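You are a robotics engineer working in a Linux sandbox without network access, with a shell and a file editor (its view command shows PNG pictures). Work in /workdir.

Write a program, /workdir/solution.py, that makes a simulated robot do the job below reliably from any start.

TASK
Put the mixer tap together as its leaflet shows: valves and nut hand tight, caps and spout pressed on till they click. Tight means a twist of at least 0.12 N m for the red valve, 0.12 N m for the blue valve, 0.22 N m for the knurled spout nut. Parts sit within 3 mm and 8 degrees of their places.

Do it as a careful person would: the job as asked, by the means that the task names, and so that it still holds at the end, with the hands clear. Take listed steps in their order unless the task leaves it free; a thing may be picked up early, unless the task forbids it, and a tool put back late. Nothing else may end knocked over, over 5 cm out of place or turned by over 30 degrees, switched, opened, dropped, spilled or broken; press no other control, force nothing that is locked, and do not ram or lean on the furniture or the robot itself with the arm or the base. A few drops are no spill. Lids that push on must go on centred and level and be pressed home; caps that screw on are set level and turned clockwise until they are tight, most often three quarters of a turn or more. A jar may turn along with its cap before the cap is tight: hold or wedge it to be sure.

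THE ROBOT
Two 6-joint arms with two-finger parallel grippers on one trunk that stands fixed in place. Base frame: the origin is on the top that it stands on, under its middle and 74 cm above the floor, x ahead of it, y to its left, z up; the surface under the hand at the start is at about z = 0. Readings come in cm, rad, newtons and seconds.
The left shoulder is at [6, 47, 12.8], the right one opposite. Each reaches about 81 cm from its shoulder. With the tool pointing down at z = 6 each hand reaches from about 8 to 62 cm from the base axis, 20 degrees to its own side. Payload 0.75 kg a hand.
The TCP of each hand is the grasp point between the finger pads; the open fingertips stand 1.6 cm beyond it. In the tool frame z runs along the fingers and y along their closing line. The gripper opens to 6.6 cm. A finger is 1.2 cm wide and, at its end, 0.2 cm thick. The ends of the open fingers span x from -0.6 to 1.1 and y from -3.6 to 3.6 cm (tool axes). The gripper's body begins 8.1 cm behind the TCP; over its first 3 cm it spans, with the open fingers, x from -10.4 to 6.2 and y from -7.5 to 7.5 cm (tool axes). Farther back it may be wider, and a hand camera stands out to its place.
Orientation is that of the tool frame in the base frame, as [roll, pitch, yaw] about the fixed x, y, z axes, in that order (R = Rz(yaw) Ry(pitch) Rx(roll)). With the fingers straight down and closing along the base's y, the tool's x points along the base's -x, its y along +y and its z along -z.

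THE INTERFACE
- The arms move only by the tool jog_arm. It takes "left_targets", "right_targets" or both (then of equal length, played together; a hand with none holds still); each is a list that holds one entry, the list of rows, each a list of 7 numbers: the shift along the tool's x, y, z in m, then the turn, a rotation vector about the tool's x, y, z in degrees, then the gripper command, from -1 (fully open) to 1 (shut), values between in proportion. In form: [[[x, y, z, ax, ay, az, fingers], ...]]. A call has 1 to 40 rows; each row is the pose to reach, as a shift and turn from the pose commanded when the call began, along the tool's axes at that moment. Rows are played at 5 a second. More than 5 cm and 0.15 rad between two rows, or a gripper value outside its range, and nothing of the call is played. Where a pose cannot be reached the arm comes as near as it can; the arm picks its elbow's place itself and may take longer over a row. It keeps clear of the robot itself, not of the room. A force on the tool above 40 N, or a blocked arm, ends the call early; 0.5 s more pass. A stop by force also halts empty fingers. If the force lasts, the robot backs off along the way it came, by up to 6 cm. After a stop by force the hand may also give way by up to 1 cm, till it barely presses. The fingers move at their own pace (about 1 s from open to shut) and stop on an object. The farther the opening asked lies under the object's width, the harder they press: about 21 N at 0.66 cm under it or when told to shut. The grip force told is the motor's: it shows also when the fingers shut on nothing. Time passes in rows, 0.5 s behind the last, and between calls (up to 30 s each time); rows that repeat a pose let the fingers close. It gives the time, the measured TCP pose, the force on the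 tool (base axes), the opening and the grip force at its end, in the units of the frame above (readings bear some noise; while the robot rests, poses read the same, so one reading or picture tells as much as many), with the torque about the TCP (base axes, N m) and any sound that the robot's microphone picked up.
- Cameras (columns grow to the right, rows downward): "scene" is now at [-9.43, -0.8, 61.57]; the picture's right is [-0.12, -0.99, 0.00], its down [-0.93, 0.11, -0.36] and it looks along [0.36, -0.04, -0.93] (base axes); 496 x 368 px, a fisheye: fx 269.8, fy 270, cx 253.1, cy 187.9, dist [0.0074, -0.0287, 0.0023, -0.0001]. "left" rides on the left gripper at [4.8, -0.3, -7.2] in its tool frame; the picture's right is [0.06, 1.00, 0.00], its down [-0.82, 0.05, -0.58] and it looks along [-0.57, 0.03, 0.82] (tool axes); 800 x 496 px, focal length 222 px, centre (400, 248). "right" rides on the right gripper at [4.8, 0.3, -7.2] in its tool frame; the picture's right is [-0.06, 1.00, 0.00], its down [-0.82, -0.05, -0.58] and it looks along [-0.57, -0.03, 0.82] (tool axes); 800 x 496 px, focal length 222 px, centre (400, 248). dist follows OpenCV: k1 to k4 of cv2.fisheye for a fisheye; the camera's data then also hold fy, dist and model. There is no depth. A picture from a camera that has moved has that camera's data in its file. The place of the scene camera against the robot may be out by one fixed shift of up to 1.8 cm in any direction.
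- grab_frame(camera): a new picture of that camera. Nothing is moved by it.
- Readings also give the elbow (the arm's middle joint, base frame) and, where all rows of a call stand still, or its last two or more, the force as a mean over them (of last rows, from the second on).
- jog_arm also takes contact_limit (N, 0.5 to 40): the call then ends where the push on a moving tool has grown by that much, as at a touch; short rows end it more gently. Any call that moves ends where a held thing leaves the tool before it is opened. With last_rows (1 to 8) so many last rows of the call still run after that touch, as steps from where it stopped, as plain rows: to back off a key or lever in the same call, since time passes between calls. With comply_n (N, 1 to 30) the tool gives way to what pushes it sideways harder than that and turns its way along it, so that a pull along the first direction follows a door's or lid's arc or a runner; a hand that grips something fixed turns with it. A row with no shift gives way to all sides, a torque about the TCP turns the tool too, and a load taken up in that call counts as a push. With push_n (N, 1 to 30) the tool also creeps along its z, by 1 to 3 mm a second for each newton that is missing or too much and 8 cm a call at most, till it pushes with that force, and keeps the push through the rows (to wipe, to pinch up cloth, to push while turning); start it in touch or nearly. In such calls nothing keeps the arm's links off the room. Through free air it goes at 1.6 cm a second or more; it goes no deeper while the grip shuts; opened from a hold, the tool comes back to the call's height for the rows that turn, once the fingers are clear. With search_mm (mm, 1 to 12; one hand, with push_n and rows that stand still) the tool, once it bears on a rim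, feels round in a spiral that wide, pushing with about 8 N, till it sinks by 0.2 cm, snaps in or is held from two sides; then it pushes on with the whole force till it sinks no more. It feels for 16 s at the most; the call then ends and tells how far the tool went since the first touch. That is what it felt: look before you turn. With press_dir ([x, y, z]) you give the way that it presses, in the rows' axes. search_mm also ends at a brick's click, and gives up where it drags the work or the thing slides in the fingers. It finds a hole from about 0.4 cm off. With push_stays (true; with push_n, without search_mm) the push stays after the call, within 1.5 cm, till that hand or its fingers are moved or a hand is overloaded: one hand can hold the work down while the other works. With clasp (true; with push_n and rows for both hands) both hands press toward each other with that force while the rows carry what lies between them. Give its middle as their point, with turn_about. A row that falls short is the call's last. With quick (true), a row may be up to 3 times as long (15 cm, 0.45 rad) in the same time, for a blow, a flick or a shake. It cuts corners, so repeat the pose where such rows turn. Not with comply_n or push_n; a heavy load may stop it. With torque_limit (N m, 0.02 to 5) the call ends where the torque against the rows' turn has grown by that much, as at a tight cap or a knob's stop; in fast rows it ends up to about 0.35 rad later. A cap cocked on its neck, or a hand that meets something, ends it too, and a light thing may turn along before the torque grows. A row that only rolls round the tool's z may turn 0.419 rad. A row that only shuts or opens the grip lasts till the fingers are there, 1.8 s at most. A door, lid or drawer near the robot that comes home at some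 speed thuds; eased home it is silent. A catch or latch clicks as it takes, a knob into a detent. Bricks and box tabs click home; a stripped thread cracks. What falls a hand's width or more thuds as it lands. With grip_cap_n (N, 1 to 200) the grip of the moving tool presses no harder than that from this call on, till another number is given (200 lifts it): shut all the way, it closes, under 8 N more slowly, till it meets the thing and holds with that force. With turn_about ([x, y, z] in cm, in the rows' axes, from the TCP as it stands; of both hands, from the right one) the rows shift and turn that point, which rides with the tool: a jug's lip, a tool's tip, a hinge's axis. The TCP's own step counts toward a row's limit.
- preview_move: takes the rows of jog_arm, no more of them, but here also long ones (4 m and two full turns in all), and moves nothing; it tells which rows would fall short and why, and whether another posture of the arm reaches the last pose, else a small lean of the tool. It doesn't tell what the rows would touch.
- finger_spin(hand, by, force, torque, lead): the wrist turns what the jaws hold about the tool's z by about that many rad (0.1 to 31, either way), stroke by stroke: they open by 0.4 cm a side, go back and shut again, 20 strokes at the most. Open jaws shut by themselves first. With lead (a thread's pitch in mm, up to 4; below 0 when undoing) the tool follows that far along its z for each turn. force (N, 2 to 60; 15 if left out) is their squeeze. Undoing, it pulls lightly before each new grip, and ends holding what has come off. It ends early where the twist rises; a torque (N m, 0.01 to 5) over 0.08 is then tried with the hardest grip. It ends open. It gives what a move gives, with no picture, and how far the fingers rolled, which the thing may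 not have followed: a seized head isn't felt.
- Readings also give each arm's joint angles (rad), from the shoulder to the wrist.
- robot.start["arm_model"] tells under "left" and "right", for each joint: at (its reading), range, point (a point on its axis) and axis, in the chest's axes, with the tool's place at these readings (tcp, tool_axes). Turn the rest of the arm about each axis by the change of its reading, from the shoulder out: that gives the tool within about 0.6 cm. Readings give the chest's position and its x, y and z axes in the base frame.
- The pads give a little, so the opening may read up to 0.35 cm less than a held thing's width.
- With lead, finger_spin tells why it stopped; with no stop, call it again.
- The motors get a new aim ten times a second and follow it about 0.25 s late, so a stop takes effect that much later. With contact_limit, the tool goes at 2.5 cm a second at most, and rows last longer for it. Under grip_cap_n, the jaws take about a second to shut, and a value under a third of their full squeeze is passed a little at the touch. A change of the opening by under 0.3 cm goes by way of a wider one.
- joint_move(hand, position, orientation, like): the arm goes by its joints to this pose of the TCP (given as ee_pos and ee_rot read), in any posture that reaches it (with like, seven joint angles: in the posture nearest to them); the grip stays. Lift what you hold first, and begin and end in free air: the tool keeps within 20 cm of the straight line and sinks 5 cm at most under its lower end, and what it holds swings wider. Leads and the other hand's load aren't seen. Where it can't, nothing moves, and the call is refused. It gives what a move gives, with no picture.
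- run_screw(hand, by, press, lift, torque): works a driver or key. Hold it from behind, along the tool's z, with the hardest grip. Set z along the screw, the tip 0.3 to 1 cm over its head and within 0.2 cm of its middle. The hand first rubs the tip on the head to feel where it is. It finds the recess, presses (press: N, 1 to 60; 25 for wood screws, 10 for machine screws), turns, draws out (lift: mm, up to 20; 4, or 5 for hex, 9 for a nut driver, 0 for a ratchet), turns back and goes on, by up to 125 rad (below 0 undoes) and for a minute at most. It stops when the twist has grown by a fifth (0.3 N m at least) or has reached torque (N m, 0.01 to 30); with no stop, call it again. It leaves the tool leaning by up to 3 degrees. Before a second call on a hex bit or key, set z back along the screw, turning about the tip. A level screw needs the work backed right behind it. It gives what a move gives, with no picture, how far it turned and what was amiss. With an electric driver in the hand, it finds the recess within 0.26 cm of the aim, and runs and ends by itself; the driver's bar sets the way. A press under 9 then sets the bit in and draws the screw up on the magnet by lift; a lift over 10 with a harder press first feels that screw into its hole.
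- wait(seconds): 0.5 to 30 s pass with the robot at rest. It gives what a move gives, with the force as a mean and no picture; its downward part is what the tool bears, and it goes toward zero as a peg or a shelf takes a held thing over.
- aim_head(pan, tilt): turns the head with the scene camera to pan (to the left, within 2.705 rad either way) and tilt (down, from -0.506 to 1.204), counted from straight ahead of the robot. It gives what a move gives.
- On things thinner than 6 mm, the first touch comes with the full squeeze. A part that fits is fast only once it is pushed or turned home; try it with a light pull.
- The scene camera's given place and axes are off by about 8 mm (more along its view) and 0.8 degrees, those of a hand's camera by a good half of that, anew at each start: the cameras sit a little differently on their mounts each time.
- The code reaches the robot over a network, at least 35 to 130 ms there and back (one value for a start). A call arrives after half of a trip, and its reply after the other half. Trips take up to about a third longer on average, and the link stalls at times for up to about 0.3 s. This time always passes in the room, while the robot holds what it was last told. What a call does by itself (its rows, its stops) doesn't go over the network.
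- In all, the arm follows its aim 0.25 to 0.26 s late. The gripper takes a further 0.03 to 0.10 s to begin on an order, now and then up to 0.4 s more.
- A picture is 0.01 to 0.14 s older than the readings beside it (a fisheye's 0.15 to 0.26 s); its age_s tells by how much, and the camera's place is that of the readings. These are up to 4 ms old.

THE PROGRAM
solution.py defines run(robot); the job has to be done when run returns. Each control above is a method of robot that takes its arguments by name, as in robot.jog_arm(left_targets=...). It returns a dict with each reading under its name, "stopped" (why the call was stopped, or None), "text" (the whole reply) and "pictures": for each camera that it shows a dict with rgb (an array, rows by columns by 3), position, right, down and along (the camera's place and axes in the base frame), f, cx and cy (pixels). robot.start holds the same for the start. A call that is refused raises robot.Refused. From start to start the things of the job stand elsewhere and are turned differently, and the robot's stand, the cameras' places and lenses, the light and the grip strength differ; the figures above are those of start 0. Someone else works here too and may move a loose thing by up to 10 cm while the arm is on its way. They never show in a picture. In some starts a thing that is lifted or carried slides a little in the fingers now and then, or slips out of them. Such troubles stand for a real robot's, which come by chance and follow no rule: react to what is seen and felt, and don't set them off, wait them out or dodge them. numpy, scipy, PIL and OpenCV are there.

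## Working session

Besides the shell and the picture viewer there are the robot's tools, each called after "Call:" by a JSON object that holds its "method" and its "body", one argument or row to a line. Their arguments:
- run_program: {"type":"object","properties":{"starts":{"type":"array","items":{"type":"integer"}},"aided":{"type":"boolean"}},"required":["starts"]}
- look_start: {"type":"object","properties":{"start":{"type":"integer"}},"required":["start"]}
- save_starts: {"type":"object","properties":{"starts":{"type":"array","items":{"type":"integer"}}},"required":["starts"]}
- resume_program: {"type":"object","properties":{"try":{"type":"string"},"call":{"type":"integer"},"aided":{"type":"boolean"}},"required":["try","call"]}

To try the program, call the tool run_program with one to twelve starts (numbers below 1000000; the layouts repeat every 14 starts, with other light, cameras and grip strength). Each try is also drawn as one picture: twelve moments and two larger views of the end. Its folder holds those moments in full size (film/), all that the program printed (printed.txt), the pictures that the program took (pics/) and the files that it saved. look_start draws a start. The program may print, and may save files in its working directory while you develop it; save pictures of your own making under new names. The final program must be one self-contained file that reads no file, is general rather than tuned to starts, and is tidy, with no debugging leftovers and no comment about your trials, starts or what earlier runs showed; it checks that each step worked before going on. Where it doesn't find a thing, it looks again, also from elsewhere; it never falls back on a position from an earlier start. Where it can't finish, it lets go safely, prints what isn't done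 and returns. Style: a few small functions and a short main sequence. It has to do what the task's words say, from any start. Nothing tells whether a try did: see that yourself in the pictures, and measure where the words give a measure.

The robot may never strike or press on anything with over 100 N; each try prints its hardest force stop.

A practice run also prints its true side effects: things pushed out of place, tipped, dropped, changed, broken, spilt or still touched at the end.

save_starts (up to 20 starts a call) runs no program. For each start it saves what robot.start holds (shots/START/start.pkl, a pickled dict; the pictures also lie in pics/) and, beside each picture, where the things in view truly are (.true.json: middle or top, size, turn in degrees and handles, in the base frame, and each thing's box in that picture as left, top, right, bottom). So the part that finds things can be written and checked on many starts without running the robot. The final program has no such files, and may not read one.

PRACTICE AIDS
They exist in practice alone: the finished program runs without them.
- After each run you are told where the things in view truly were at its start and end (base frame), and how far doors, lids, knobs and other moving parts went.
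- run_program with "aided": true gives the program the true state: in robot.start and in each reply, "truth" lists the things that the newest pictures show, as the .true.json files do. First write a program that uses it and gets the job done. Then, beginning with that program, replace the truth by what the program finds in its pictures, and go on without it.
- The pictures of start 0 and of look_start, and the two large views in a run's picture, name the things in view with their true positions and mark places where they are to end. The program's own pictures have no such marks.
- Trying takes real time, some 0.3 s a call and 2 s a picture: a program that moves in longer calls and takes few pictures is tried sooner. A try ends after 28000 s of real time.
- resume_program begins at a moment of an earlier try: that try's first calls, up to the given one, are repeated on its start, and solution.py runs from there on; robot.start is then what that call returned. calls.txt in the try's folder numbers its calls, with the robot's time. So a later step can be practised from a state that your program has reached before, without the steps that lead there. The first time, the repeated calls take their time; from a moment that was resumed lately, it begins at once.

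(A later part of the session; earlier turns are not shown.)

Call:
{"method": "run_program", "body": {
  "starts": [42,43,44,45,46,47,48,49,50,51,52,53],
  "aided": true
}}

```text
start 42: the program ran to its end; ended at 1132 s after 675 calls; force stops 0; side effects: none; picture: runs/021_start42/film.png
truly, at the start (base frame, cm): cover plate middle [5.1, -15.7, 0.7], turned -164.0 degrees; valve seat middle [20.8, -32.0, 0.7], turned -116.0 degrees; seal ring middle [42.8, 27.4, 1.7], turned -94.0 degrees; valve seat middle [19.4, -5.2, 0.7], turned -65.0 degrees; seal ring middle [42.6, 22.2, 1.7], turned -95.0 degrees; flow limiter middle [23.1, 6.5, 0.7], turned 135.0 degrees; seal ring middle [42.2, 14.8, 1.7], turned -90.0 degrees; valve shroud middle [5.0, 23.1, 2.5], turned -180.0 degrees; cross handle middle [27.6, 26.6, 1.0], turned 172.0 degrees; valve shroud middle [27.3, 18.2, 2.5], turned -65.0 degrees; cross handle middle [44.6, -1.9, 1.0], turned 100.0 degrees; red valve middle [11.2, -3.1, 3.3], turned -10.0 degrees; red index cap middle [0.3, -29.4, 0.6], turned -83.0 degrees; blue valve middle [49.5, -16.4, 3.3], turned 79.0 degrees; blue index cap middle [13.0, -26.8, 0.6], turned -113.0 degrees; knurled spout nut middle [40.2, -34.2, 1.6], turned -13.0 degrees
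truly, at the end (base frame, cm): cover plate middle [33.2, -4.0, 3.1], turned -90.0 degrees; valve shroud middle [33.2, 5.1, 6.3], turned -150.0 degrees; cross handle middle [33.2, 5.0, 9.8], turned 179.0 degrees; valve shroud middle [33.2, -12.9, 6.3], turned 69.0 degrees; cross handle middle [33.2, -13.0, 9.8], turned 90.0 degrees; red valve middle [33.2, 5.0, 8.4], turned -30.0 degrees; red index cap middle [33.2, 5.0, 11.5], turned 66.0 degrees; blue valve middle [33.2, -13.0, 8.4], turned 75.0 degrees; blue index cap middle [33.2, -13.0, 11.5], turned -128.0 degrees; knurled spout nut middle [33.2, -4.0, 5.7], turned 97.0 degrees; swan neck spout middle [28.5, -4.0, 13.7], turned -91.0 degrees; short peg middle [25.2, 49.4, 4.4], turned -90.0 degrees; long peg middle [35.2, 49.4, 6.7], turned -90.0 degrees; cutlery pot middle [34.2, 39.4, 4.3], turned -90.0 degrees; short peg middle [20.2, 49.4, 4.4], turned -90.0 degrees; short peg middle [30.2, 49.4, 4.4], turned -90.0 degrees
The tap is put together.

start 43: the program ran to its end; ended at 1462 s after 950 calls; force stops 3, the hardest at 42 N; side effects: none; picture: runs/021_start43/film.png
truly, at the start (base frame, cm): cover plate middle [16.2, -14.2, 0.7], turned 162.0 degrees; valve seat middle [53.2, 6.8, 0.7], turned 165.0 degrees; seal ring middle [47.2, 27.2, 1.7], turned -90.0 degrees; valve seat middle [62.4, 30.4, 0.7], turned 131.0 degrees; seal ring middle [47.2, 21.0, 1.7], turned -90.0 degrees; flow limiter middle [47.3, 3.0, 0.7], turned 166.0 degrees; seal ring middle [47.2, 14.8, 1.7], turned -90.0 degrees; valve shroud middle [25.4, 21.1, 2.5], turned 59.0 degrees; cross handle middle [26.2, 9.3, 1.0], turned 77.0 degrees; valve shroud middle [38.5, 19.0, 2.5], turned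 -120.0 degrees; cross handle middle [16.7, 24.6, 1.0], turned -49.0 degrees; red valve middle [11.7, -12.1, 4.6], turned -139.0 degrees; red index cap middle [29.0, -35.8, 0.6], turned -32.0 degrees; blue valve middle [49.2, -1.7, 3.3], turned -108.0 degrees; blue index cap middle [47.5, -13.4, 0.6], turned -92.0 degrees; knurled spout nut middle [40.1, -40.9, 1.6], turned -4.0 degrees
truly, at the end (base frame, cm): cover plate middle [38.2, -4.0, 3.1], turned -90.0 degrees; valve shroud middle [38.2, 5.1, 6.3], turned -15.0 degrees; cross handle middle [38.2, -13.0, 9.8], turned -90.0 degrees; valve shroud middle [38.2, -12.9, 6.3], turned -165.0 degrees; cross handle middle [38.2, 5.1, 9.8], turned -90.0 degrees; red valve middle [38.2, 5.0, 8.4], turned -75.0 degrees; red index cap middle [38.2, 5.0, 11.5], turned -153.0 degrees; blue index cap middle [38.2, -13.0, 11.5], turned -92.0 degrees; knurled spout nut middle [38.2, -4.0, 5.7], turned 33.0 degrees; swan neck spout middle [33.5, -4.0, 13.7], turned -90.0 degrees; short peg middle [25.2, 49.4, 4.4], turned -90.0 degrees; short peg middle [30.2, 49.4, 4.4], turned -90.0 degrees; peg tip middle [25.2, 36.5, 1.0], turned -90.0 degrees; peg tip middle [25.2, 42.5, 1.0], turned -90.0 degrees; short peg middle [35.2, 49.4, 4.4], turned -90.0 degrees; short peg middle [25.2, 54.2, 4.4], turned -90.0 degrees
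Trying again: the red valve is not where it was.
Trying again: the red valve has been turned over.
The tap is put together.

start 44: the program ran to its end; ended at 1192 s after 745 calls; force stops 0; side effects: none; picture: runs/021_start44/film.png
truly, at the start (base frame, cm): cover plate middle [7.4, -13.3, 0.7], turned 6.0 degrees; valve seat middle [44.8, -23.9, 0.7], turned 150.0 degrees; seal ring middle [42.2, 22.2, 1.7], turned -90.0 degrees; valve seat middle [42.6, -12.9, 0.7], turned 20.0 degrees; seal ring middle [42.2, 14.9, 1.7], turned -89.0 degrees; flow limiter middle [17.1, 3.4, 0.7], turned -96.0 degrees; seal ring middle [42.2, 9.8, 1.7], turned -90.0 degrees; valve shroud middle [24.3, -5.8, 2.5], turned 177.0 degrees; cross handle middle [31.6, 15.9, 1.0], turned 94.0 degrees; valve shroud middle [12.9, 12.2, 2.5], turned -175.0 degrees; cross handle middle [21.2, 15.9, 1.0], turned 39.0 degrees; red valve middle [21.4, -44.6, 3.3], turned -148.0 degrees; red index cap middle [15.4, -22.1, 0.6], turned -174.0 degrees; blue valve middle [43.6, -19.0, 3.3], turned 41.0 degrees; blue index cap middle [18.4, -46.0, 0.6], turned 57.0 degrees; knurled spout nut middle [4.0, -29.9, 1.6], turned 123.0 degrees
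truly, at the end (base frame, cm): cover plate middle [33.2, -8.9, 3.1], turned 90.0 degrees; valve shroud middle [33.2, -18.0, 6.3], turned 147.0 degrees; cross handle middle [33.2, 0.0, 9.8], turned -3.0 degrees; valve shroud middle [33.1, 0.0, 6.3], turned 109.0 degrees; cross handle middle [33.3, -18.0, 9.8], turned 0.0 degrees; red index cap middle [33.2, 0.0, 11.5], turned 171.0 degrees; blue index cap middle [33.2, -18.0, 11.5], turned 162.0 degrees; knurled spout nut middle [33.2, -9.0, 5.7], turned 52.0 degrees; swan neck spout middle [28.5, -8.9, 13.7], turned -91.0 degrees; long peg middle [35.2, 44.4, 6.7], turned -90.0 degrees; short peg middle [25.2, 44.4, 4.4], turned -90.0 degrees; short peg middle [30.2, 44.4, 4.4], turned -90.0 degrees; short peg middle [20.2, 44.4, 4.4], turned -90.0 degrees; long peg middle [35.2, 49.2, 6.7], turned -90.0 degrees; short peg middle [25.2, 49.2, 4.4], turned -90.0 degrees; short peg middle [30.2, 49.2, 4.4], turned -90.0 degrees
Trying again: the right hand lost what it held.
The tap is put together.

start 45: the program ran to its end; ended at 1140 s after 676 calls; force stops 0; side effects: none; picture: runs/021_start45/film.png
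truly, at the start (base frame, cm): cover plate middle [20.0, -12.6, 0.7], turned 65.0 degrees; valve seat middle [51.3, -0.5, 0.7], turned 178.0 degrees; seal ring middle [46.9, 27.7, 1.7], turned -92.0 degrees; valve seat middle [53.4, 15.3, 0.7], turned 105.0 degrees; seal ring middle [47.0, 22.4, 1.7], turned -90.0 degrees; flow limiter middle [12.9, 8.8, 0.7], turned 61.0 degrees; seal ring middle [47.4, 16.8, 1.7], turned -98.0 degrees; valve shroud middle [28.5, 12.5, 2.5], turned 105.0 degrees; cross handle middle [18.6, 28.1, 1.0], turned 147.0 degrees; valve shroud middle [21.5, 5.0, 2.5], turned -146.0 degrees; cross handle middle [30.1, 23.7, 1.0], turned -76.0 degrees; red valve middle [23.6, -20.9, 3.3], turned -36.0 degrees; red index cap middle [28.7, -44.7, 0.6], turned -164.0 degrees; blue valve middle [17.5, -28.9, 3.3], turned -111.0 degrees; blue index cap middle [49.4, -11.5, 0.6], turned 159.0 degrees; knurled spout nut middle [36.9, -35.6, 1.6], turned 137.0 degrees
truly, at the end (base frame, cm): cover plate middle [38.2, -4.0, 3.1], turned 90.0 degrees; valve shroud middle [38.1, 5.0, 6.3], turned 179.0 degrees; cross handle middle [38.2, -13.0, 9.8], turned 91.0 degrees; valve shroud middle [38.3, -13.1, 6.3], turned -179.0 degrees; cross handle middle [38.1, 5.0, 9.8], turned -178.0 degrees; red index cap middle [38.2, 5.0, 11.5], turned 90.0 degrees; blue index cap middle [38.2, -13.0, 11.5], turned 173.0 degrees; knurled spout nut middle [38.2, -4.0, 5.7], turned 172.0 degrees; swan neck spout middle [33.5, -3.9, 13.7], turned -90.0 degrees; short peg middle [25.2, 49.4, 4.4], turned -90.0 degrees; short peg middle [30.2, 49.4, 4.4], turned -90.0 degrees; peg tip middle [25.2, 36.5, 1.0], turned -90.0 degrees; peg tip middle [25.2, 42.5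, 1.0], turned -90.0 degrees; short peg middle [35.2, 49.4, 4.4], turned -90.0 degrees; short peg middle [25.2, 54.2, 4.4], turned -90.0 degrees; long peg middle [40.2, 49.4, 6.7], turned -90.0 degrees
The tap is put together.

start 46: the program ran to its end; ended at 1243 s after 771 calls; force stops 0; side effects: none; picture: runs/021_start46/film.png
truly, at the start (base frame, cm): cover plate middle [24.7, 1.0, 0.7], turned -78.0 degrees; valve seat middle [33.3, -20.4, 0.7], turned -112.0 degrees; seal ring middle [47.4, 27.2, 1.7], turned -80.0 degrees; valve seat middle [47.1, -16.9, 0.7], turned -34.0 degrees; seal ring middle [46.9, 21.5, 1.7], turned -86.0 degrees; flow limiter middle [41.7, 23.7, 0.7], turned -55.0 degrees; seal ring middle [46.8, 15.8, 1.7], turned -99.0 degrees; valve shroud middle [15.3, -2.8, 2.5], turned 67.0 degrees; cross handle middle [33.5, 27.2, 1.0], turned 77.0 degrees; valve shroud middle [33.2, 18.7, 2.5], turned 91.0 degrees; cross handle middle [21.0, 19.7, 1.0], turned -98.0 degrees; red valve middle [44.6, -41.2, 3.3], turned 161.0 degrees; red index cap middle [54.3, -34.8, 0.6], turned -46.0 degrees; blue valve middle [33.9, -36.4, 3.3], turned 9.0 degrees; blue index cap middle [14.9, -35.9, 0.6], turned 38.0 degrees; knurled spout nut middle [12.1, -11.8, 1.6], turned -54.0 degrees
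truly, at the end (base frame, cm): cover plate middle [38.2, -4.1, 3.1], turned -90.0 degrees; valve shroud middle [38.3, -13.0, 6.3], turned 36.0 degrees; cross handle middle [38.2, -13.0, 9.8], turned 90.0 degrees; valve shroud middle [38.2, 5.0, 6.3], turned 76.0 degrees; cross handle middle [38.2, 5.1, 9.8], turned -90.0 degrees; red index cap middle [38.2, 5.0, 11.5], turned -87.0 degrees; blue index cap middle [38.2, -13.0, 11.5], turned 113.0 degrees; knurled spout nut middle [38.2, -4.0, 5.7], turned -93.0 degrees; swan neck spout middle [33.5, -3.9, 13.7], turned -91.0 degrees; short peg middle [25.2, 49.4, 4.4], turned -90.0 degrees; short peg middle [30.2, 49.4, 4.4], turned -90.0 degrees; peg tip middle [25.2, 36.5, 1.0], turned -90.0 degrees; peg tip middle [25.2, 42.5, 1.0], turned -90.0 degrees; short peg middle [25.2, 54.2, 4.4], turned -90.0 degrees; short peg middle [35.2, 49.4, 4.4], turned -90.0 degrees; short peg middle [30.2, 54.2, 4.4], turned -90.0 degrees
Trying again: the red index cap did not go in.
The tap is put together.

start 47: the program ran to its end; ended at 1205 s after 730 calls; force stops 0; side effects: none; picture: runs/021_start47/film.png
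truly, at the start (base frame, cm): cover plate middle [19.2, 0.8, 0.7], turned -50.0 degrees; valve seat middle [52.7, 16.5, 0.7], turned -39.0 degrees; seal ring middle [47.2, 27.2, 1.7], turned -90.0 degrees; valve seat middle [49.1, 2.8, 0.7], turned -46.0 degrees; seal ring middle [47.2, 20.3, 1.7], turned -91.0 degrees; flow limiter middle [61.2, 26.3, 0.7], turned -139.0 degrees; seal ring middle [47.1, 15.3, 1.7], turned -87.0 degrees; valve shroud middle [27.4, 20.9, 2.5], turned -84.0 degrees; cross handle middle [36.1, 27.6, 1.0], turned 148.0 degrees; valve shroud middle [35.2, 15.5, 2.5], turned 37.0 degrees; cross handle middle [17.1, 17.9, 1.0], turned 135.0 degrees; red valve middle [19.8, -5.8, 3.3], turned 170.0 degrees; red index cap middle [26.4, -42.8, 0.6], turned -32.0 degrees; blue valve middle [45.7, 0.3, 3.3], turned 140.0 degrees; blue index cap middle [22.7, -17.0, 0.6], turned 72.0 degrees; knurled spout nut middle [33.9, -35.7, 1.6], turned -72.0 degrees
truly, at the end (base frame, cm): cover plate middle [38.2, -4.1, 3.1], turned -90.0 degrees; valve shroud middle [38.1, 5.1, 6.3], turned -26.0 degrees; cross handle middle [38.2, -13.1, 9.8], turned 90.0 degrees; valve shroud middle [38.2, -13.0, 6.3], turned 7.0 degrees; cross handle middle [38.2, 5.0, 9.8], turned 89.0 degrees; red index cap middle [38.2, 5.0, 11.5], turned -152.0 degrees; blue index cap middle [38.2, -13.0, 11.5], turned 58.0 degrees; knurled spout nut middle [38.2, -4.0, 5.7], turned -37.0 degrees; swan neck spout middle [33.5, -4.0, 13.7], turned -90.0 degrees; short peg middle [25.2, 49.4, 4.4], turned -90.0 degrees; short peg middle [30.2, 49.4, 4.4], turned -90.0 degrees; peg tip middle [25.2, 36.5, 1.0], turned -90.0 degrees; peg tip middle [25.2, 42.5, 1.0],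 turned -90.0 degrees; short peg middle [35.2, 49.4, 4.4], turned -90.0 degrees; long peg middle [40.2, 49.4, 6.7], turned -90.0 degrees; short peg middle [25.2, 54.2, 4.4], turned -90.0 degrees
The tap is put together.

start 48: the program ran to its end; ended at 1169 s after 742 calls; force stops 0; side effects: none; picture: runs/021_start48/film.png
truly, at the start (base frame, cm): cover plate middle [9.9, -3.9, 0.7], turned -88.0 degrees; valve seat middle [46.6, -19.9, 0.7], turned 13.0 degrees; seal ring middle [42.2, 27.2, 1.7], turned -90.0 degrees; valve seat middle [49.6, 1.4, 0.7], turned 168.0 degrees; seal ring middle [42.1, 21.4, 1.7], turned -99.0 degrees; flow limiter middle [42.9, 2.8, 0.7], turned -105.0 degrees; seal ring middle [42.2, 14.8, 1.7], turned -90.0 degrees; valve shroud middle [24.5, 23.4, 2.5], turned 26.0 degrees; cross handle middle [13.4, 22.4, 1.0], turned -39.0 degrees; valve shroud middle [18.3, -5.7, 2.5], turned -90.0 degrees; cross handle middle [19.9, 7.4, 1.0], turned 103.0 degrees; red valve middle [22.5, -36.4, 3.3], turned -175.0 degrees; red index cap middle [13.0, -32.5, 0.6], turned 179.0 degrees; blue valve middle [41.7, -4.6, 3.3], turned 100.0 degrees; blue index cap middle [30.8, -33.1, 0.6], turned 29.0 degrees; knurled spout nut middle [42.9, -13.3, 1.6], turned 71.0 degrees
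truly, at the end (base frame, cm): cover plate middle [33.2, -4.0, 3.1], turned -90.0 degrees; valve shroud middle [33.2, 5.1, 6.3], turned 12.0 degrees; cross handle middle [33.2, 5.1, 9.8], turned -1.0 degrees; valve shroud middle [33.2, -13.0, 6.3], turned -75.0 degrees; cross handle middle [33.2, -13.0, 9.8], turned 90.0 degrees; red valve middle [33.2, 5.0, 8.4], turned -150.0 degrees; red index cap middle [33.2, 5.0, 11.5], turned 29.0 degrees; blue index cap middle [33.2, -13.0, 11.5], turned -1.0 degrees; knurled spout nut middle [33.2, -4.0, 5.7], turned 106.0 degrees; swan neck spout middle [28.5, -4.0, 13.7], turned -90.0 degrees; short peg middle [25.2, 49.4, 4.4], turned -90.0 degrees; long peg middle [35.2, 49.4, 6.7], turned -90.0 degrees; short peg middle [20.2, 49.4, 4.4], turned -90.0 degrees; short peg middle [30.2, 49.4, 4.4], turned -90.0 degrees; cutlery pot middle [34.2, 39.4, 4.3], turned -90.0 degrees; peg tip middle [20.2, 36.5, 1.0], turned -90.0 degrees
Trying again: the hand does not get down to the cover plate.
Trying again: the valve shroud is not where it was.
The tap is put together.

start 49: the program ran to its end; ended at 2206 s after 1455 calls; force stops 7, the hardest at 44 N; side effects: none; picture: runs/021_start49/film.png
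truly, at the start (base frame, cm): cover plate middle [14.9, -14.1, 0.7], turned 120.0 degrees; valve seat middle [42.5, -24.4, 0.7], turned -47.0 degrees; seal ring middle [42.2, 22.2, 1.7], turned -90.0 degrees; valve seat middle [42.9, -6.7, 0.7], turned -170.0 degrees; seal ring middle [42.2, 16.0, 1.7], turned -90.0 degrees; seal ring middle [41.8, 10.0, 1.7], turned -86.0 degrees; valve shroud middle [9.0, 6.2, 2.5], turned 121.0 degrees; cross handle middle [19.5, 3.1, 1.0], turned -4.0 degrees; valve shroud middle [33.7, 22.9, 2.5], turned -138.0 degrees; cross handle middle [50.1, 28.3, 1.0], turned 118.0 degrees; red valve middle [12.5, -31.3, 3.3], turned 108.0 degrees; red index cap middle [30.0, -37.9, 0.6], turned -18.0 degrees; blue valve middle [18.5, -27.3, 3.3], turned 10.0 degrees; blue index cap middle [7.4, -31.8, 0.6], turned -160.0 degrees; knurled spout nut middle [48.5, -41.8, 1.6], turned 8.0 degrees; swan neck spout middle [42.9, -31.5, 9.1], turned 90.0 degrees
truly, at the end (base frame, cm): cover plate middle [33.2, -9.1, 3.1], turned 90.0 degrees; seal ring middle [33.2, -18.1, 6.3], turned 149.0 degrees; seal ring middle [33.2, 0.0, 6.3], turned -145.0 degrees; valve shroud middle [9.0, 6.2, 2.5], turned 121.0 degrees; cross handle middle [19.5, 3.1, 1.0], turned -4.0 degrees; valve shroud middle [33.7, 22.9, 2.5], turned -138.0 degrees; cross handle middle [50.1, 28.3, 1.0], turned 118.0 degrees; red valve middle [33.2, 0.0, 8.4], turned -15.0 degrees; blue valve middle [33.2, -18.0, 8.4], turned -60.0 degrees; blue index cap middle [7.4, -31.8, 0.6], turned -160.0 degrees; knurled spout nut middle [15.1, -12.9, 1.6], turned 60.0 degrees; swan neck spout middle [42.9, -31.5, 9.1], turned 90.0 degrees; long peg middle [35.2, 44.4, 6.7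], turned -90.0 degrees; short peg middle [25.2, 44.4, 4.4], turned -90.0 degrees; short peg middle [30.2, 44.4, 4.4], turned -90.0 degrees; short peg middle [20.2, 44.4, 4.4], turned -90.0 degrees
Trying again: the blue valve did not go in.
Trying again: the right hand lost what it held.
Trying again: the spout nut has been turned over.
Trying again: the spout nut has been turned over.
Trying again: the spout nut has been turned over.
Trying again: the spout nut has been turned over.
Trying again: the spout nut has been turned over.
Trying again: the spout nut has been turned over.
Trying again: the spout nut is not where it was.
Trying again: the spout nut did not go in.
Trying again: the spout nut did not go in.
Trying again: the spout nut did not go in.
Trying again: the spout nut did not go in.
Stopped: the spout nut could not be fitted. Not done: spout nut, valve shroud, valve shroud, cross handle, cross handle, red index cap, blue index cap, spout.

start 50: the program ran to its end; ended at 1273 s after 764 calls; force stops 0; side effects: none; picture: runs/021_start50/film.png
truly, at the start (base frame, cm): cover plate middle [14.6, -5.4, 0.7], turned 104.0 degrees; valve seat middle [52.8, 13.2, 0.7], turned 173.0 degrees; seal ring middle [47.3, 27.6, 1.7], turned -96.0 degrees; valve seat middle [25.3, 4.6, 0.7], turned -17.0 degrees; seal ring middle [47.2, 21.0, 1.7], turned -90.0 degrees; flow limiter middle [45.3, -20.9, 0.7], turned -1.0 degrees; seal ring middle [47.3, 14.3, 1.7], turned -81.0 degrees; valve shroud middle [50.3, 4.4, 2.5], turned -2.0 degrees; cross handle middle [22.4, 13.4, 1.0], turned -68.0 degrees; valve shroud middle [62.5, 23.1, 2.5], turned 179.0 degrees; cross handle middle [55.1, 22.4, 1.0], turned 76.0 degrees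; red valve middle [15.7, -29.7, 3.3], turned -54.0 degrees; red index cap middle [40.6, -36.6, 0.6], turned -113.0 degrees; blue valve middle [28.3, -31.1, 3.3], turned 76.0 degrees; blue index cap middle [47.6, -15.0, 0.6], turned 135.0 degrees; knurled spout nut middle [33.3, -47.4, 1.6], turned 52.0 degrees
truly, at the end (base frame, cm): cover plate middle [38.3, -4.0, 3.1], turned 90.0 degrees; valve shroud middle [38.3, 5.0, 6.3], turned -1.0 degrees; cross handle middle [38.1, 5.0, 9.8], turned -2.0 degrees; valve shroud middle [38.2, -13.0, 6.3], turned -75.0 degrees; cross handle middle [38.2, -13.0, 9.8], turned 0.0 degrees; red index cap middle [38.2, 5.0, 11.5], turned 143.0 degrees; blue index cap middle [38.2, -13.0, 11.5], turned 150.0 degrees; knurled spout nut middle [38.2, -4.0, 5.7], turned 85.0 degrees; swan neck spout middle [33.5, -4.1, 13.7], turned -89.0 degrees; short peg middle [25.2, 49.4, 4.4], turned -90.0 degrees; short peg middle [30.2, 49.4, 4.4], turned -90.0 degrees; peg tip middle [25.2, 36.5, 1.0], turned -90.0 degrees; peg tip middle [25.2, 42.5, 1.0], turned -90.0 degrees; short peg middle [35.2, 49.4, 4.4], turned -90.0 degrees; long peg middle [40.2, 49.4, 6.7], turned -90.0 degrees; short peg middle [25.2, 54.2, 4.4], turned -90.0 degrees
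The tap is put together.

start 51: the program ran to its end; ended at 1185 s after 737 calls; force stops 0; side effects: none; picture: runs/021_start51/film.png
truly, at the start (base frame, cm): cover plate middle [22.8, -12.6, 0.7], turned 95.0 degrees; valve seat middle [43.7, -0.7, 0.7], turned 161.0 degrees; seal ring middle [42.2, 22.2, 1.7], turned -90.0 degrees; valve seat middle [47.7, -13.1, 0.7], turned -150.0 degrees; seal ring middle [42.0, 16.8, 1.7], turned -91.0 degrees; flow limiter middle [48.6, -3.9, 0.7], turned 69.0 degrees; seal ring middle [42.2, 9.8, 1.7], turned -90.0 degrees; valve shroud middle [11.6, -6.4, 2.5], turned 40.0 degrees; cross handle middle [10.8, 22.8, 1.0], turned -49.0 degrees; valve shroud middle [23.5, 20.1, 2.5], turned -176.0 degrees; cross handle middle [24.2, 9.0, 1.0], turned 72.0 degrees; red valve middle [40.4, -38.6, 3.3], turned 28.0 degrees; red index cap middle [1.9, -24.3, 0.6], turned 80.0 degrees; blue valve middle [36.9, -44.1, 3.3], turned 80.0 degrees; blue index cap middle [22.8, -39.5, 0.6], turned 50.0 degrees; knurled spout nut middle [6.1, -15.9, 1.6], turned -119.0 degrees
truly, at the end (base frame, cm): cover plate middle [33.3, -9.1, 3.1], turned 90.0 degrees; valve shroud middle [33.2, -18.0, 6.3], turned 10.0 degrees; cross handle middle [33.2, 0.0, 9.8], turned 0.0 degrees; valve shroud middle [33.2, 0.1, 6.3], turned -172.0 degrees; cross handle middle [33.2, -18.0, 9.8], turned 2.0 degrees; red valve middle [33.2, 0.0, 8.4], turned 161.0 degrees; red index cap middle [33.2, 0.0, 11.5], turned 35.0 degrees; blue valve middle [33.2, -18.0, 8.4], turned 135.0 degrees; blue index cap middle [33.2, -18.0, 11.5], turned 111.0 degrees; knurled spout nut middle [33.2, -9.0, 5.7], turned -174.0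 degrees; swan neck spout middle [28.5, -9.0, 13.7], turned -89.0 degrees; long peg middle [35.2, 44.4, 6.7], turned -90.0 degrees; short peg middle [25.2, 44.4, 4.4], turned -90.0 degrees; short peg middle [30.2, 44.4, 4.4], turned -90.0 degrees; short peg middle [20.2, 44.4, 4.4], turned -90.0 degrees; long peg middle [35.2, 49.2, 6.7], turned -90.0 degrees
Trying again: the valve seat is not where it was.
The tap is put together.

start 52: the program ran to its end; ended at 1337 s after 814 calls; force stops 0; side effects: none; picture: runs/021_start52/film.png
truly, at the start (base frame, cm): cover plate middle [27.4, -19.2, 0.7], turned -91.0 degrees; valve seat middle [52.6, -14.3, 0.7], turned -13.0 degrees; seal ring middle [46.8, 16.2, 1.7], turned -94.0 degrees; seal ring middle [46.9, 10.9, 1.7], turned -91.0 degrees; seal ring middle [46.6, 4.2, 1.7], turned -93.0 degrees; valve shroud middle [34.8, 2.9, 2.5], turned 35.0 degrees; cross handle middle [17.1, -13.7, 1.0], turned 171.0 degrees; valve shroud middle [24.8, 1.2, 2.5], turned -75.0 degrees; cross handle middle [27.6, 17.9, 1.0], turned 6.0 degrees; red valve middle [24.9, -47.5, 3.3], turned 45.0 degrees; red index cap middle [18.9, -29.7, 0.6], turned 80.0 degrees; blue valve middle [26.7, -7.6, 4.6], turned -17.0 degrees; blue index cap middle [52.2, -22.3, 0.6], turned 174.0 degrees; knurled spout nut middle [42.6, -51.7, 1.6], turned -177.0 degrees; swan neck spout middle [47.9, -36.5, 9.1], turned 90.0 degrees; long peg middle [40.2, 44.2, 6.7], turned -90.0 degrees
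truly, at the end (base frame, cm): cover plate middle [38.3, -13.9, 3.1], turned -90.0 degrees; valve shroud middle [38.2, -23.1, 6.3], turned -12.0 degrees; cross handle middle [38.2, -5.1, 9.8], turned -177.0 degrees; valve shroud middle [38.1, -4.9, 6.3], turned -120.0 degrees; cross handle middle [38.2, -23.1, 9.8], turned -90.0 degrees; red index cap middle [38.2, -5.0, 11.5], turned 35.0 degrees; blue index cap middle [38.2, -23.0, 11.5], turned 174.0 degrees; knurled spout nut middle [38.2, -14.0, 5.7], turned -157.0 degrees; swan neck spout middle [33.5, -14.0, 13.7], turned -90.0 degrees; short peg middle [25.2, 39.4, 4.4], turned -90.0 degrees; short peg middle [30.2, 39.4, 4.4], turned -90.0 degrees; short peg middle [25.2, 44.2, 4.4], turned -90.0 degrees; short peg middle [30.2, 44.2, 4.4], turned -90.0 degrees; short peg middle [35.2, 39.4, 4.4], turned -90.0 degrees; long peg middle [40.2, 39.4, 6.7], turned -90.0 degrees; short peg middle [35.2, 44.2, 4.4], turned -90.0 degrees
Trying again: the fingers missed the seal ring.
Trying again: the valve shroud is not where it was.
Trying again: the red index cap did not go in.
The tap is put together.

start 53: the program ran to its end; ended at 1202 s after 754 calls; force stops 0; side effects: none; picture: runs/021_start53/film.png
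truly, at the start (base frame, cm): cover plate middle [25.4, -4.9, 0.7], turned -91.0 degrees; valve seat middle [31.8, 2.9, 0.7], turned -78.0 degrees; seal ring middle [47.2, 27.2, 1.7], turned -90.0 degrees; seal ring middle [47.0, 21.5, 1.7], turned -94.0 degrees; flow limiter middle [57.2, 19.5, 0.7], turned 88.0 degrees; seal ring middle [47.1, 14.6, 1.7], turned -105.0 degrees; valve shroud middle [32.5, 20.9, 2.5], turned 88.0 degrees; cross handle middle [11.4, 6.6, 1.0], turned 69.0 degrees; valve shroud middle [23.1, 25.1, 2.5], turned 106.0 degrees; cross handle middle [52.7, 2.8, 1.0], turned -114.0 degrees; red valve middle [37.6, -41.2, 3.3], turned 168.0 degrees; red index cap middle [31.9, -42.7, 0.6], turned 109.0 degrees; blue valve middle [44.8, -11.0, 3.3], turned 161.0 degrees; blue index cap middle [11.2, -5.7, 0.6], turned -5.0 degrees; knurled spout nut middle [22.9, -32.7, 1.6], turned 178.0 degrees; swan neck spout middle [47.9, -26.5, 9.1], turned 90.0 degrees
truly, at the end (base frame, cm): cover plate middle [38.2, -3.9, 3.1], turned -90.0 degrees; valve shroud middle [38.2, -12.9, 6.3], turned 43.0 degrees; cross handle middle [38.1, 5.0, 9.8], turned 88.0 degrees; valve shroud middle [38.3, 5.0, 6.3], turned 45.0 degrees; cross handle middle [38.2, -13.0, 9.8], turned -179.0 degrees; red valve middle [38.2, 5.0, 8.4], turned -150.0 degrees; red index cap middle [38.2, 5.0, 11.5], turned 4.0 degrees; blue index cap middle [38.2, -13.0, 11.5], turned -36.0 degrees; knurled spout nut middle [38.2, -4.0, 5.7], turned 169.0 degrees; swan neck spout middle [33.5, -4.0, 13.7], turned -90.0 degrees; short peg middle [25.2, 49.4, 4.4], turned -90.0 degrees; short peg middle [30.2, 49.4, 4.4], turned -90.0 degrees; peg tip middle [25.2, 36.5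, 1.0], turned -90.0 degrees; peg tip middle [25.2, 42.5, 1.0], turned -90.0 degrees; short peg middle [35.2, 49.4, 4.4], turned -90.0 degrees; short peg middle [25.2, 54.2, 4.4], turned -90.0 degrees
The tap is put together.
```

```bash
cd /workdir; awk '/STEP blue valve/,0' runs/021_start49/notes.txt | grep -v ' roll ' | cut -c1-170 | head -150
```

```text
390 599s valve-9: STEP blue valve -9.00
390 599s valve-9: LEG 0.13 right [-11.99 1.94 0.00] 0.00
393 608s valve-9: located 0.62 [0.02 0.01 0.08]
395 610s valve-9: located 0.62 [-0.00 -0.00 0.03]
399 616s valve-9: down [0.10 -0.06 -0.05] [-0.10 0.80 2.50]
400 617s valve-9: width 2.30
400 617s valve-9: grip 2.30 [0.02 0.00 -0.09]
403 621s valve-9: hold 0.06 81 [-0.05 0.01 -0.00 -0.01 -0.05 0.01] | true [1.80 1.40 6.40] tilt 1 yaw -48.00
403 621s valve-9: tap 0.45 499 [0.06 0.04 0.05]
408 628s valve-9: hop [0.08 0.11 7.46] | true [-0.20 -0.10 6.00] tilt 11 yaw -59.00
413 634s valve-9: hop [-0.07 -0.04 6.67] | true [0.00 0.00 5.60] tilt 0 yaw -63.00
420 643s valve-9: hop [-0.01 0.02 6.69] | true [0.10 0.00 5.60] tilt 1 yaw -63.00
427 651s valve-9: hop [-0.02 0.00 6.66] | true [0.00 0.00 5.60] tilt 0 yaw -63.00
434 660s valve-9: hop [-0.05 -0.04 6.66] | true [0.00 0.00 5.60] tilt 0 yaw -62.00
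441 669s valve-9: hop [-0.04 -0.02 6.67] | true [0.00 0.00 5.60] tilt 0 yaw -63.00
446 674s valve-9: hold 0.23 85 [0.19 -0.05 0.04 -0.05 0.26 0.00] | true [1.70 1.50 7.10] tilt 1 yaw -62.00
446 674s valve-9: tap 0.48 476 [0.07 0.00 -0.02]
451 680s valve-9: hop [0.15 0.17 7.46] | true [0.30 0.30 6.40] tilt 2 yaw -62.00
456 686s valve-9: hop [-0.04 -0.04 7.31] | true [0.10 0.10 6.30] tilt 0 yaw -62.00
461 692s valve-9: hop [-0.09 -0.05 7.28] | true [0.10 0.10 6.20] tilt 1 yaw -62.00
467 699s valve-9: hop [0.20 0.23 6.88] | true [0.30 0.40 5.40] tilt 9 yaw -61.00
474 708s valve-9: hop [-0.06 -0.07 6.71] | true [0.00 0.00 5.60] tilt 0 yaw -60.00
481 716s valve-9: hop [-0.10 -0.11 6.73] | true [0.00 0.00 5.60] tilt 0 yaw -60.00
486 722s valve-9: hold 0.24 89 [0.10 -0.03 0.03 0.07 0.00 0.01] | true [1.90 1.80 7.30] tilt 2 yaw -61.00
486 722s valve-9: tap 0.48 497 [0.04 0.01 0.03]
491 729s valve-9: hop [0.22 0.20 7.47] | true [0.30 0.40 6.40] tilt 1 yaw -61.00
496 734s valve-9: hop [0.08 0.09 7.38] | true [0.20 0.30 6.40] tilt 2 yaw -61.00
501 740s valve-9: hop [-0.11 -0.16 6.62] | true [0.00 0.00 5.60] tilt 0 yaw -61.00
508 749s valve-9: hop [-0.05 0.18 7.41] | true [0.00 0.30 6.40] tilt 1 yaw -60.00
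513 755s valve-9: hop [-0.11 -0.21 6.61] | true [0.00 0.00 5.60] tilt 0 yaw -60.00
520 764s valve-9: hop [-0.10 -0.15 6.63] | true [0.00 0.00 5.60] tilt 0 yaw -60.00
523 767s valve-9: TROUBLE the blue valve did not go in
527 771s valve-9: tap 0.49 645 [0.03 -0.04 0.18]
529 772s valve-9: tap 0.47 547 [0.06 0.01 0.10]
529 772s valve-9: seen 0.62 [-0.07 -0.00 -0.05 -0.33 0.43 -14.94] | true [0.00 0.00 5.60] tilt 0 yaw -60.00
531 778s valve-9: located 0.66 [-0.02 0.07 0.08]
533 779s valve-9: located 0.64 [0.01 0.00 0.03]
537 784s valve-9: down [-0.17 0.09 -0.01] [1.10 1.10 2.30]
538 786s valve-9: width 2.26
544 802s valve-9: down [-0.02 -0.10 0.01] [0.30 0.90 3.00]
545 803s valve-9: width 2.29
551 817s valve-9: down [0.19 -0.19 -0.23] [0.80 0.60 2.50]
552 818s valve-9: width 2.29
558 832s valve-9: down [-0.10 -0.08 -0.00] [-0.70 -1.30 1.20]
559 833s valve-9: width 2.28
565 848s valve-9: down [0.00 -0.06 0.03] [0.50 0.80 3.80]
566 849s valve-9: width 2.29
573 861s nut+0: STEP spout nut 0.00
573 861s nut+0: LEG 0.37 right [15.21 -32.68 -0.03] 0.01
575 866s nut+0: located 0.58 [0.19 0.02 -0.12]
577 868s nut+0: located 0.50 [-0.01 -0.03 -0.07]
581 872s nut+0: down [0.00 -0.03 -0.09] [1.80 0.30 2.80]
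582 874s nut+0: width 4.29
582 874s nut+0: grip 4.29 [0.00 0.00 -0.12]
584 877s nut+0: TROUBLE the right hand lost what it held
598 897s nut+0: found spout nut 0.61 [17.38 -43.36 2.97] 180.00
598 897s nut+0: LEG 1393.05 right [17.38 -43.36 2.97] 126.00
598 897s nut+0: to table 10.88 right [-18.38 -7.63 5.99] 56.00
600 910s nut+0: located 0.55 [0.01 -0.04 0.05]
602 911s nut+0: located 0.58 [-0.00 -0.03 -0.03]
606 916s nut+0: down [-0.09 -0.03 0.03] [-0.40 0.30 1.90]
607 918s nut+0: width 4.23
607 918s nut+0: grip 4.23 [0.02 0.00 0.04]
612 932s nut+0: hold 0.44 183 [0.14 0.00 0.08 -0.02 -1.16 -0.03] | true [-17.50 1.50 5.80] tilt 51 yaw 66.00
616 937s nut+0: TROUBLE the spout nut has been turned over
631 961s nut+0: found spout nut 0.53 [-11.24 -9.23 3.26] 179.99
631 961s nut+0: LEG 1393.56 right [-11.24 -9.23 3.26] 126.01
631 961s nut+0: to table 11.09 right [-18.54 -8.41 4.24] 68.00
633 977s nut+0: located 0.55 [-0.08 -0.03 0.04]
635 979s nut+0: located 0.58 [0.00 -0.07 -0.06]
639 984s nut+0: down [-0.14 -0.05 0.04] [0.10 2.50 2.50]
640 986s nut+0: width 4.24
640 986s nut+0: grip 4.24 [0.02 0.00 0.00]
644 996s nut+0: hold 0.44 178 [-0.03 -0.01 0.14 -0.02 -0.13 -0.01] | true [-17.40 1.20 3.60] tilt 69 yaw -131.00
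648 1001s nut+0: TROUBLE the spout nut has been turned over
663 1022s nut+0: found spout nut 0.55 [-13.74 -6.68 3.28] 179.98
663 1022s nut+0: LEG 1394.01 right [-13.74 -6.68 3.28] 126.02
663 1022s nut+0: to table 11.37 right [-18.42 -7.82 2.91] 72.02
666 1044s nut+0: located 0.52 [0.01 -0.12 -0.03]
668 1045s nut+0: located 0.48 [-0.03 -0.00 0.03]
672 1050s nut+0: down [0.06 0.04 0.06] [-0.50 -4.60 1.30]
673 1051s nut+0: width 4.27
673 1051s nut+0: grip 4.27 [0.02 0.00 -0.04]
677 1061s nut+0: hold 0.53 114 [-0.12 0.01 0.18 0.01 -0.13 -0.01] | true [-17.30 1.90 2.10] tilt 71 yaw -16.00
681 1066s nut+0: TROUBLE the spout nut has been turned over
696 1088s nut+0: found spout nut 0.53 [-12.88 -4.36 3.25] 179.99
696 1088s nut+0: LEG 1393.30 right [-12.88 -4.36 3.25] 126.01
696 1088s nut+0: to table 11.02 right [-16.20 -5.38 4.24] 68.00
698 1106s nut+0: located 0.55 [-0.02 -0.01 -0.00]
700 1108s nut+0: located 0.56 [0.01 -0.02 -0.03]
704 1112s nut+0: down [-0.03 -0.11 -0.07] [-0.50 1.20 1.90]
705 1114s nut+0: width 4.33
705 1114s nut+0: grip 4.33 [-0.01 0.00 -0.19]
709 1124s nut+0: hold 0.37 182 [-0.04 0.05 0.01 0.14 0.41 0.08] | true [-16.80 -4.30 3.20] tilt 66 yaw 170.00
713 1129s nut+0: TROUBLE the spout nut has been turned over
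728 1150s nut+0: found spout nut 0.50 [-20.22 1.28 3.25] 179.98
728 1150s nut+0: LEG 1393.64 right [-20.22 1.28 3.25] 126.01
728 1150s nut+0: to table 11.13 right [-21.13 -3.13 4.24] 67.99
730 1168s nut+0: located 0.60 [-0.02 -0.01 0.04]
732 1169s nut+0: located 0.59 [0.01 0.01 0.02]
736 1174s nut+0: down [0.14 -0.06 -0.02] [1.00 2.30 1.50]
737 1176s nut+0: width 4.23
737 1176s nut+0: grip 4.23 [0.10 0.00 -0.04]
741 1187s nut+0: hold 0.47 179 [-0.09 0.04 0.10 0.03 -1.37 0.04] | true [-20.50 -1.90 3.60] tilt 64 yaw -38.00
745 1192s nut+0: TROUBLE the spout nut has been turned over
758 1213s nut+0: found spout nut 0.52 [-16.82 1.92 3.32] 179.99
758 1213s nut+0: LEG 1393.46 right [-16.82 1.92 3.32] 126.01
758 1213s nut+0: to table 11.11 left [-16.24 -0.68 5.13] 61.99
762 1237s nut+0: located 0.57 [0.00 -0.06 -0.04]
764 1238s nut+0: located 0.60 [0.01 -0.02 -0.13]
768 1243s nut+0: down [-0.10 -0.11 0.12] [-2.50 6.60 0.50]
769 1245s nut+0: width 4.24
769 1245s nut+0: grip 4.24 [-0.23 0.00 -0.02]
774 1257s nut+0: hold 0.53 168 [-0.03 -0.00 0.08 -0.01 -0.32 -0.01] | true [-17.00 -1.90 5.00] tilt 60 yaw 156.00
778 1262s nut+0: TROUBLE the spout nut has been turned over
794 1290s nut+0: found spout nut 0.48 [2.37 35.35 0.01] 0.00
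794 1290s nut+0: LEG 3.37 left [2.37 35.35 0.01] 20.00
798 1314s nut+0: located 0.05 [-1.01 0.17 -0.00]
798 1314s nut+0: TROUBLE the spout nut is not where it was
863 1425s nut+0: found spout nut 0.42 [-18.13 -3.70 2.16] 90.01
863 1425s nut+0: LEG 1.20 right [-18.13 -3.70 2.16] 68.01
863 1425s nut+0: to table 1.35 right [-18.24 -4.00 0.29] 8.01
866 1460s nut+0: located 0.32 [-0.17 -0.14 0.02]
868 1462s nut+0: located 0.36 [0.05 0.05 0.00]
872 1466s nut+0: down [0.05 0.06 -0.13] [-1.60 -0.30 2.30]
873 1468s nut+0: width 4.22
873 1468s nut+0: grip 4.22 [0.11 0.00 -0.11]
877 1477s nut+0: hold 0.42 122 [0.02 0.01 -0.03 -0.01 -0.70 0.04] | true [-18.60 -3.80 1.40] tilt 170 yaw 73.00
884 1492s nut+0: located 0.39 [-0.00 0.15 0.20]
886 1494s nut+0: located 0.38 [-0.00 -0.01 0.06]
890 1498s nut+0: down [0.06 -0.01 0.06] [0.00 0.60 2.20]
891 1500s nut+0: width 4.35
891 1500s nut+0: grip 4.35 [-0.04 0.00 -0.04]
894 1505s nut+0: hold 0.33 180 [-0.06 -0.00 -0.02 -0.13 1.60 0.00] | true [0.70 2.10 8.10] tilt 180 yaw 73.00
894 1505s nut+0: tap 0.49 397 [0.09 0.08 -0.00]
899 1512s nut+0: hop [0.08 0.05 6.67] | true [0.10 0.00 6.50] tilt 180 yaw 73.00
906 1520s nut+0: hop [-0.14 0.01 6.63] | true [-0.10 0.00 6.50] tilt 180 yaw 73.00
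913 1529s nut+0: hop [0.05 -0.02 6.62] | true [0.10 -0.10 6.50] tilt 180 yaw 73.00
920 1538s nut+0: hop [-0.14 0.03 6.58] | true [-0.10 0.00 6.50] tilt 180 yaw 73.00
927 1546s nut+0: hop [0.07 0.06 6.54] | true [0.10 0.00 6.50] tilt 180 yaw 73.00
933 1554s nut+0: hop [-0.05 -0.19 6.55] | true [0.00 -0.20 6.50] tilt 180 yaw 73.00
938 1559s nut+0: hold 0.29 178 [0.02 -0.00 0.03 -0.27 3.77 0.02] | true [0.50 2.30 8.10] tilt 179 yaw 73.00
938 1559s nut+0: tap 0.50 401 [0.07 0.06 -0.00]
943 1566s nut+0: hop [-0.02 0.10 6.55] | true [0.00 0.10 6.50] tilt 179 yaw 73.00
949 1574s nut+0: hop [0.00 -0.05 6.50] | true [0.00 -0.10 6.50] tilt 180 yaw 73.00
954 1580s nut+0: hop [0.11 -0.01 6.48] | true [0.10 -0.10 6.50] tilt 180 yaw 73.00
959 1586s nut+0: hop [0.17 0.05 6.50] | true [0.20 0.00 6.50] tilt 180 yaw 72.00
965 1593s nut+0: hop [-0.06 -0.03 6.53] | true [0.00 -0.10 6.50] tilt 179 yaw 73.00
970 1599s nut+0: hop [-0.14 -0.16 6.49] | true [-0.10 -0.20 6.50] tilt 180 yaw 72.00
974 1604s nut+0: hold 0.34 177 [-0.05 -0.00 -0.00 -0.20 2.86 0.02] | true [0.60 2.40 8.50] tilt 179 yaw 72.00
```

```bash
cd /workdir; cat dev/calls.py dev/tilts.py dev/summ.py; awk '/STEP red valve/,/STEP blue/' runs/021_start43/notes.txt | grep -v ' roll ' | cut -c1-170 | head -50
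```

```text
"""print calls n0..n1 of a run"""
from off import *
run=sys.argv[1]; n0,n1=int(sys.argv[2]),int(sys.argv[3]); L=load(run); J=jig_of(int(run.split('start')[1]))
np.set_printoptions(precision=2,suppress=True,linewidth=220)
for c in L['calls']:
    if n0<=c['n']<=n1:
        r=c['r']; h=[k.split('_')[0] for k in c['kw'] if k.endswith('targets')]
        if not h: print(c['n'],c['name'],c['kw']); continue
        h=h[0]; rows=np.array(c['kw'][h+'_targets'][0])
        print(c['n'],h,len(rows),{k:v for k,v in c['kw'].items() if not k.endswith('targets') and k!='press_dir'},'pos',np.array(r[h+'_ee_pos'])-J,'q',np.delete(r[h+'_joint angles'],2),'F',np.array(r[h+'_contact_force']),'w',r[h+'_width'],str(r['stopped'])[:70] if r['stopped'] else '')
        if len(sys.argv)>4: print(rows*[100,100,100,1,1,1,1])
"""true pose of the named part per call: run n0 n1 name"""
from off import *
run,n0,n1,name=sys.argv[1],int(sys.argv[2]),int(sys.argv[3]),sys.argv[4]; L=load(run); J=jig_of(int(run.split('start')[1]))
for c in L['calls']:
    if n0<=c['n']<=n1:
        r=c['r']; h='left' if 'left_targets' in c['kw'] else 'right' if 'right_targets' in c['kw'] else None
        if not h: print(c['n'],c['name']); continue
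        p=np.array(r[h+'_ee_pos']); T=[t for t in r.get('truth',[]) if name in t['name']]
        t=min(T,key=lambda t:np.linalg.norm((np.array(t['centre'])-p)[:2])) if T else None
        print(c['n'],h[0],len(c['kw'][h+'_targets'][0]),p-J,'F',np.array(r[h+'_contact_force']),'w',r[h+'_width'],'g',r[h+'_grasp_force'],*(('|',np.array(t['centre'])-J,t['foot_top_z'][0],'tilt',t['tilt'],t['yaw']) if t else ()))
"""short digest of the notes of some runs"""
import sys,re,glob,collections
for d in sorted(glob.glob(f'/workdir/runs/{sys.argv[1]}*')):
    L=[l.rstrip() for l in open(d+'/notes.txt')]; hops=collections.OrderedDict()
    for l in L:
        m=re.match(r'\d+ \d+s (\S+): (\w+)',l)
        if m and m[1]!='survey': hops[m[1]]=hops.get(m[1],0)+(m[2]=='hop')
    print(d.split('/')[-1],' '.join(f'{k[:2]}{v}' for k,v in hops.items()))
    for l in L:
        if any(w in l for w in sys.argv[2:]): print('    ',l[:170])
299 454s valve+9: STEP red valve 9.00
299 454s valve+9: LEG 0.49 left [-23.11 -0.02 0.00] 0.00
303 465s valve+9: located 0.01 [-1.02 0.99 0.00]
303 465s valve+9: TROUBLE the red valve is not where it was
316 488s valve+9: found red valve 0.66 [-24.83 2.28 1.93] 103.99
316 488s valve+9: LEG 212.46 right [-24.83 2.28 1.93] 103.99
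316 488s valve+9: to table 29.06 left [-22.33 3.23 2.92] 43.99
320 503s valve+9: located 0.61 [0.05 -0.19 -0.08]
322 504s valve+9: located 0.53 [0.01 0.04 0.08]
326 509s valve+9: down [-0.03 0.04 0.12] [0.40 -1.90 2.20]
327 510s valve+9: width 2.79
327 510s valve+9: grip 2.79 [-0.03 0.00 0.07]
333 529s valve+9: hold 0.53 149 [-0.04 0.01 -0.00 -0.03 1.24 0.10] | true [-21.80 1.50 3.20] tilt 46 yaw 36.00
337 534s valve+9: TROUBLE the red valve has been turned over
349 558s valve+9: found red valve 0.59 [-21.83 1.51 1.94] 103.99
349 558s valve+9: LEG 1.15 right [-21.83 1.51 1.94] 73.99
349 558s valve+9: to table 1.96 right [-21.91 1.91 0.06] 3.99
352 569s valve+9: located 0.64 [0.09 -0.23 0.01]
354 571s valve+9: located 0.62 [0.02 -0.02 0.04]
358 576s valve+9: down [-0.03 0.01 -0.00] [0.70 1.90 1.90]
359 577s valve+9: width 2.62
359 577s valve+9: grip 2.62 [0.09 0.00 -0.03]
363 589s valve+9: hold 0.63 140 [-0.06 -0.02 0.02 -0.03 -1.73 0.09] | true [-22.00 1.80 2.00] tilt 4 yaw -105.00
372 608s valve+9: located 0.65 [0.13 -0.22 0.05]
375 611s valve+9: located 0.61 [0.02 0.00 0.07]
379 616s valve+9: down [0.11 -0.14 0.19] [-1.70 5.70 0.70]
380 618s valve+9: width 2.27
380 618s valve+9: grip 2.27 [0.28 0.00 0.17]
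384 624s valve+9: hold 0.52 121 [-0.09 0.01 -0.04 0.34 -0.02 0.01] | true [2.00 -1.50 7.90] tilt 0 yaw -74.00
384 624s valve+9: tap 0.52 473 [-0.01 -0.03 0.11]
388 630s valve+9: hop [-0.04 0.09 6.15] | true [-0.10 0.10 6.20] tilt 0 yaw -75.00
389 630s valve+9: step [0.07 -0.00 5.52] | true [0.00 0.00 5.60] tilt 0 yaw -75.00
393 635s valve+9: tap 0.50 626 [-0.01 0.03 0.17]
395 636s valve+9: tap 0.50 580 [0.01 -0.06 0.30]
395 636s valve+9: seen 0.56 [-0.01 -0.03 -0.02 -0.45 -0.23 3.44] | true [0.00 0.00 5.60] tilt 0 yaw -75.00
397 641s valve+9: located 0.52 [0.05 -0.06 0.08]
399 643s valve+9: located 0.50 [-0.00 -0.02 0.04]
403 648s valve+9: down [-0.05 -0.12 0.04] [1.80 -0.20 3.10]
404 649s valve+9: width 2.31
410 662s valve+9: down [0.05 0.07 -0.19] [7.70 -9.70 1.50]
411 663s valve+9: width 2.31
417 677s valve+9: down [0.01 0.07 -0.14] [-3.90 5.00 -1.10]
418 678s valve+9: width 2.32
424 691s valve+9: down [-0.17 0.17 -0.38] [2.80 -3.30 2.30]
426 694s valve+9: down [0.14 -0.13 0.34] [0.80 -0.80 3.50]
428 696s valve+9: down [-0.14 -0.09 -0.21] [-3.50 3.50 -0.90]
429 697s valve+9: width 2.96
435 710s valve+9: down [-0.14 0.06 -0.29] [6.50 -8.80 1.20]
437 712s valve+9: down [-0.07 0.02 0.25] [1.10 -0.10 1.40]
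438 714s valve+9: width 2.30
```

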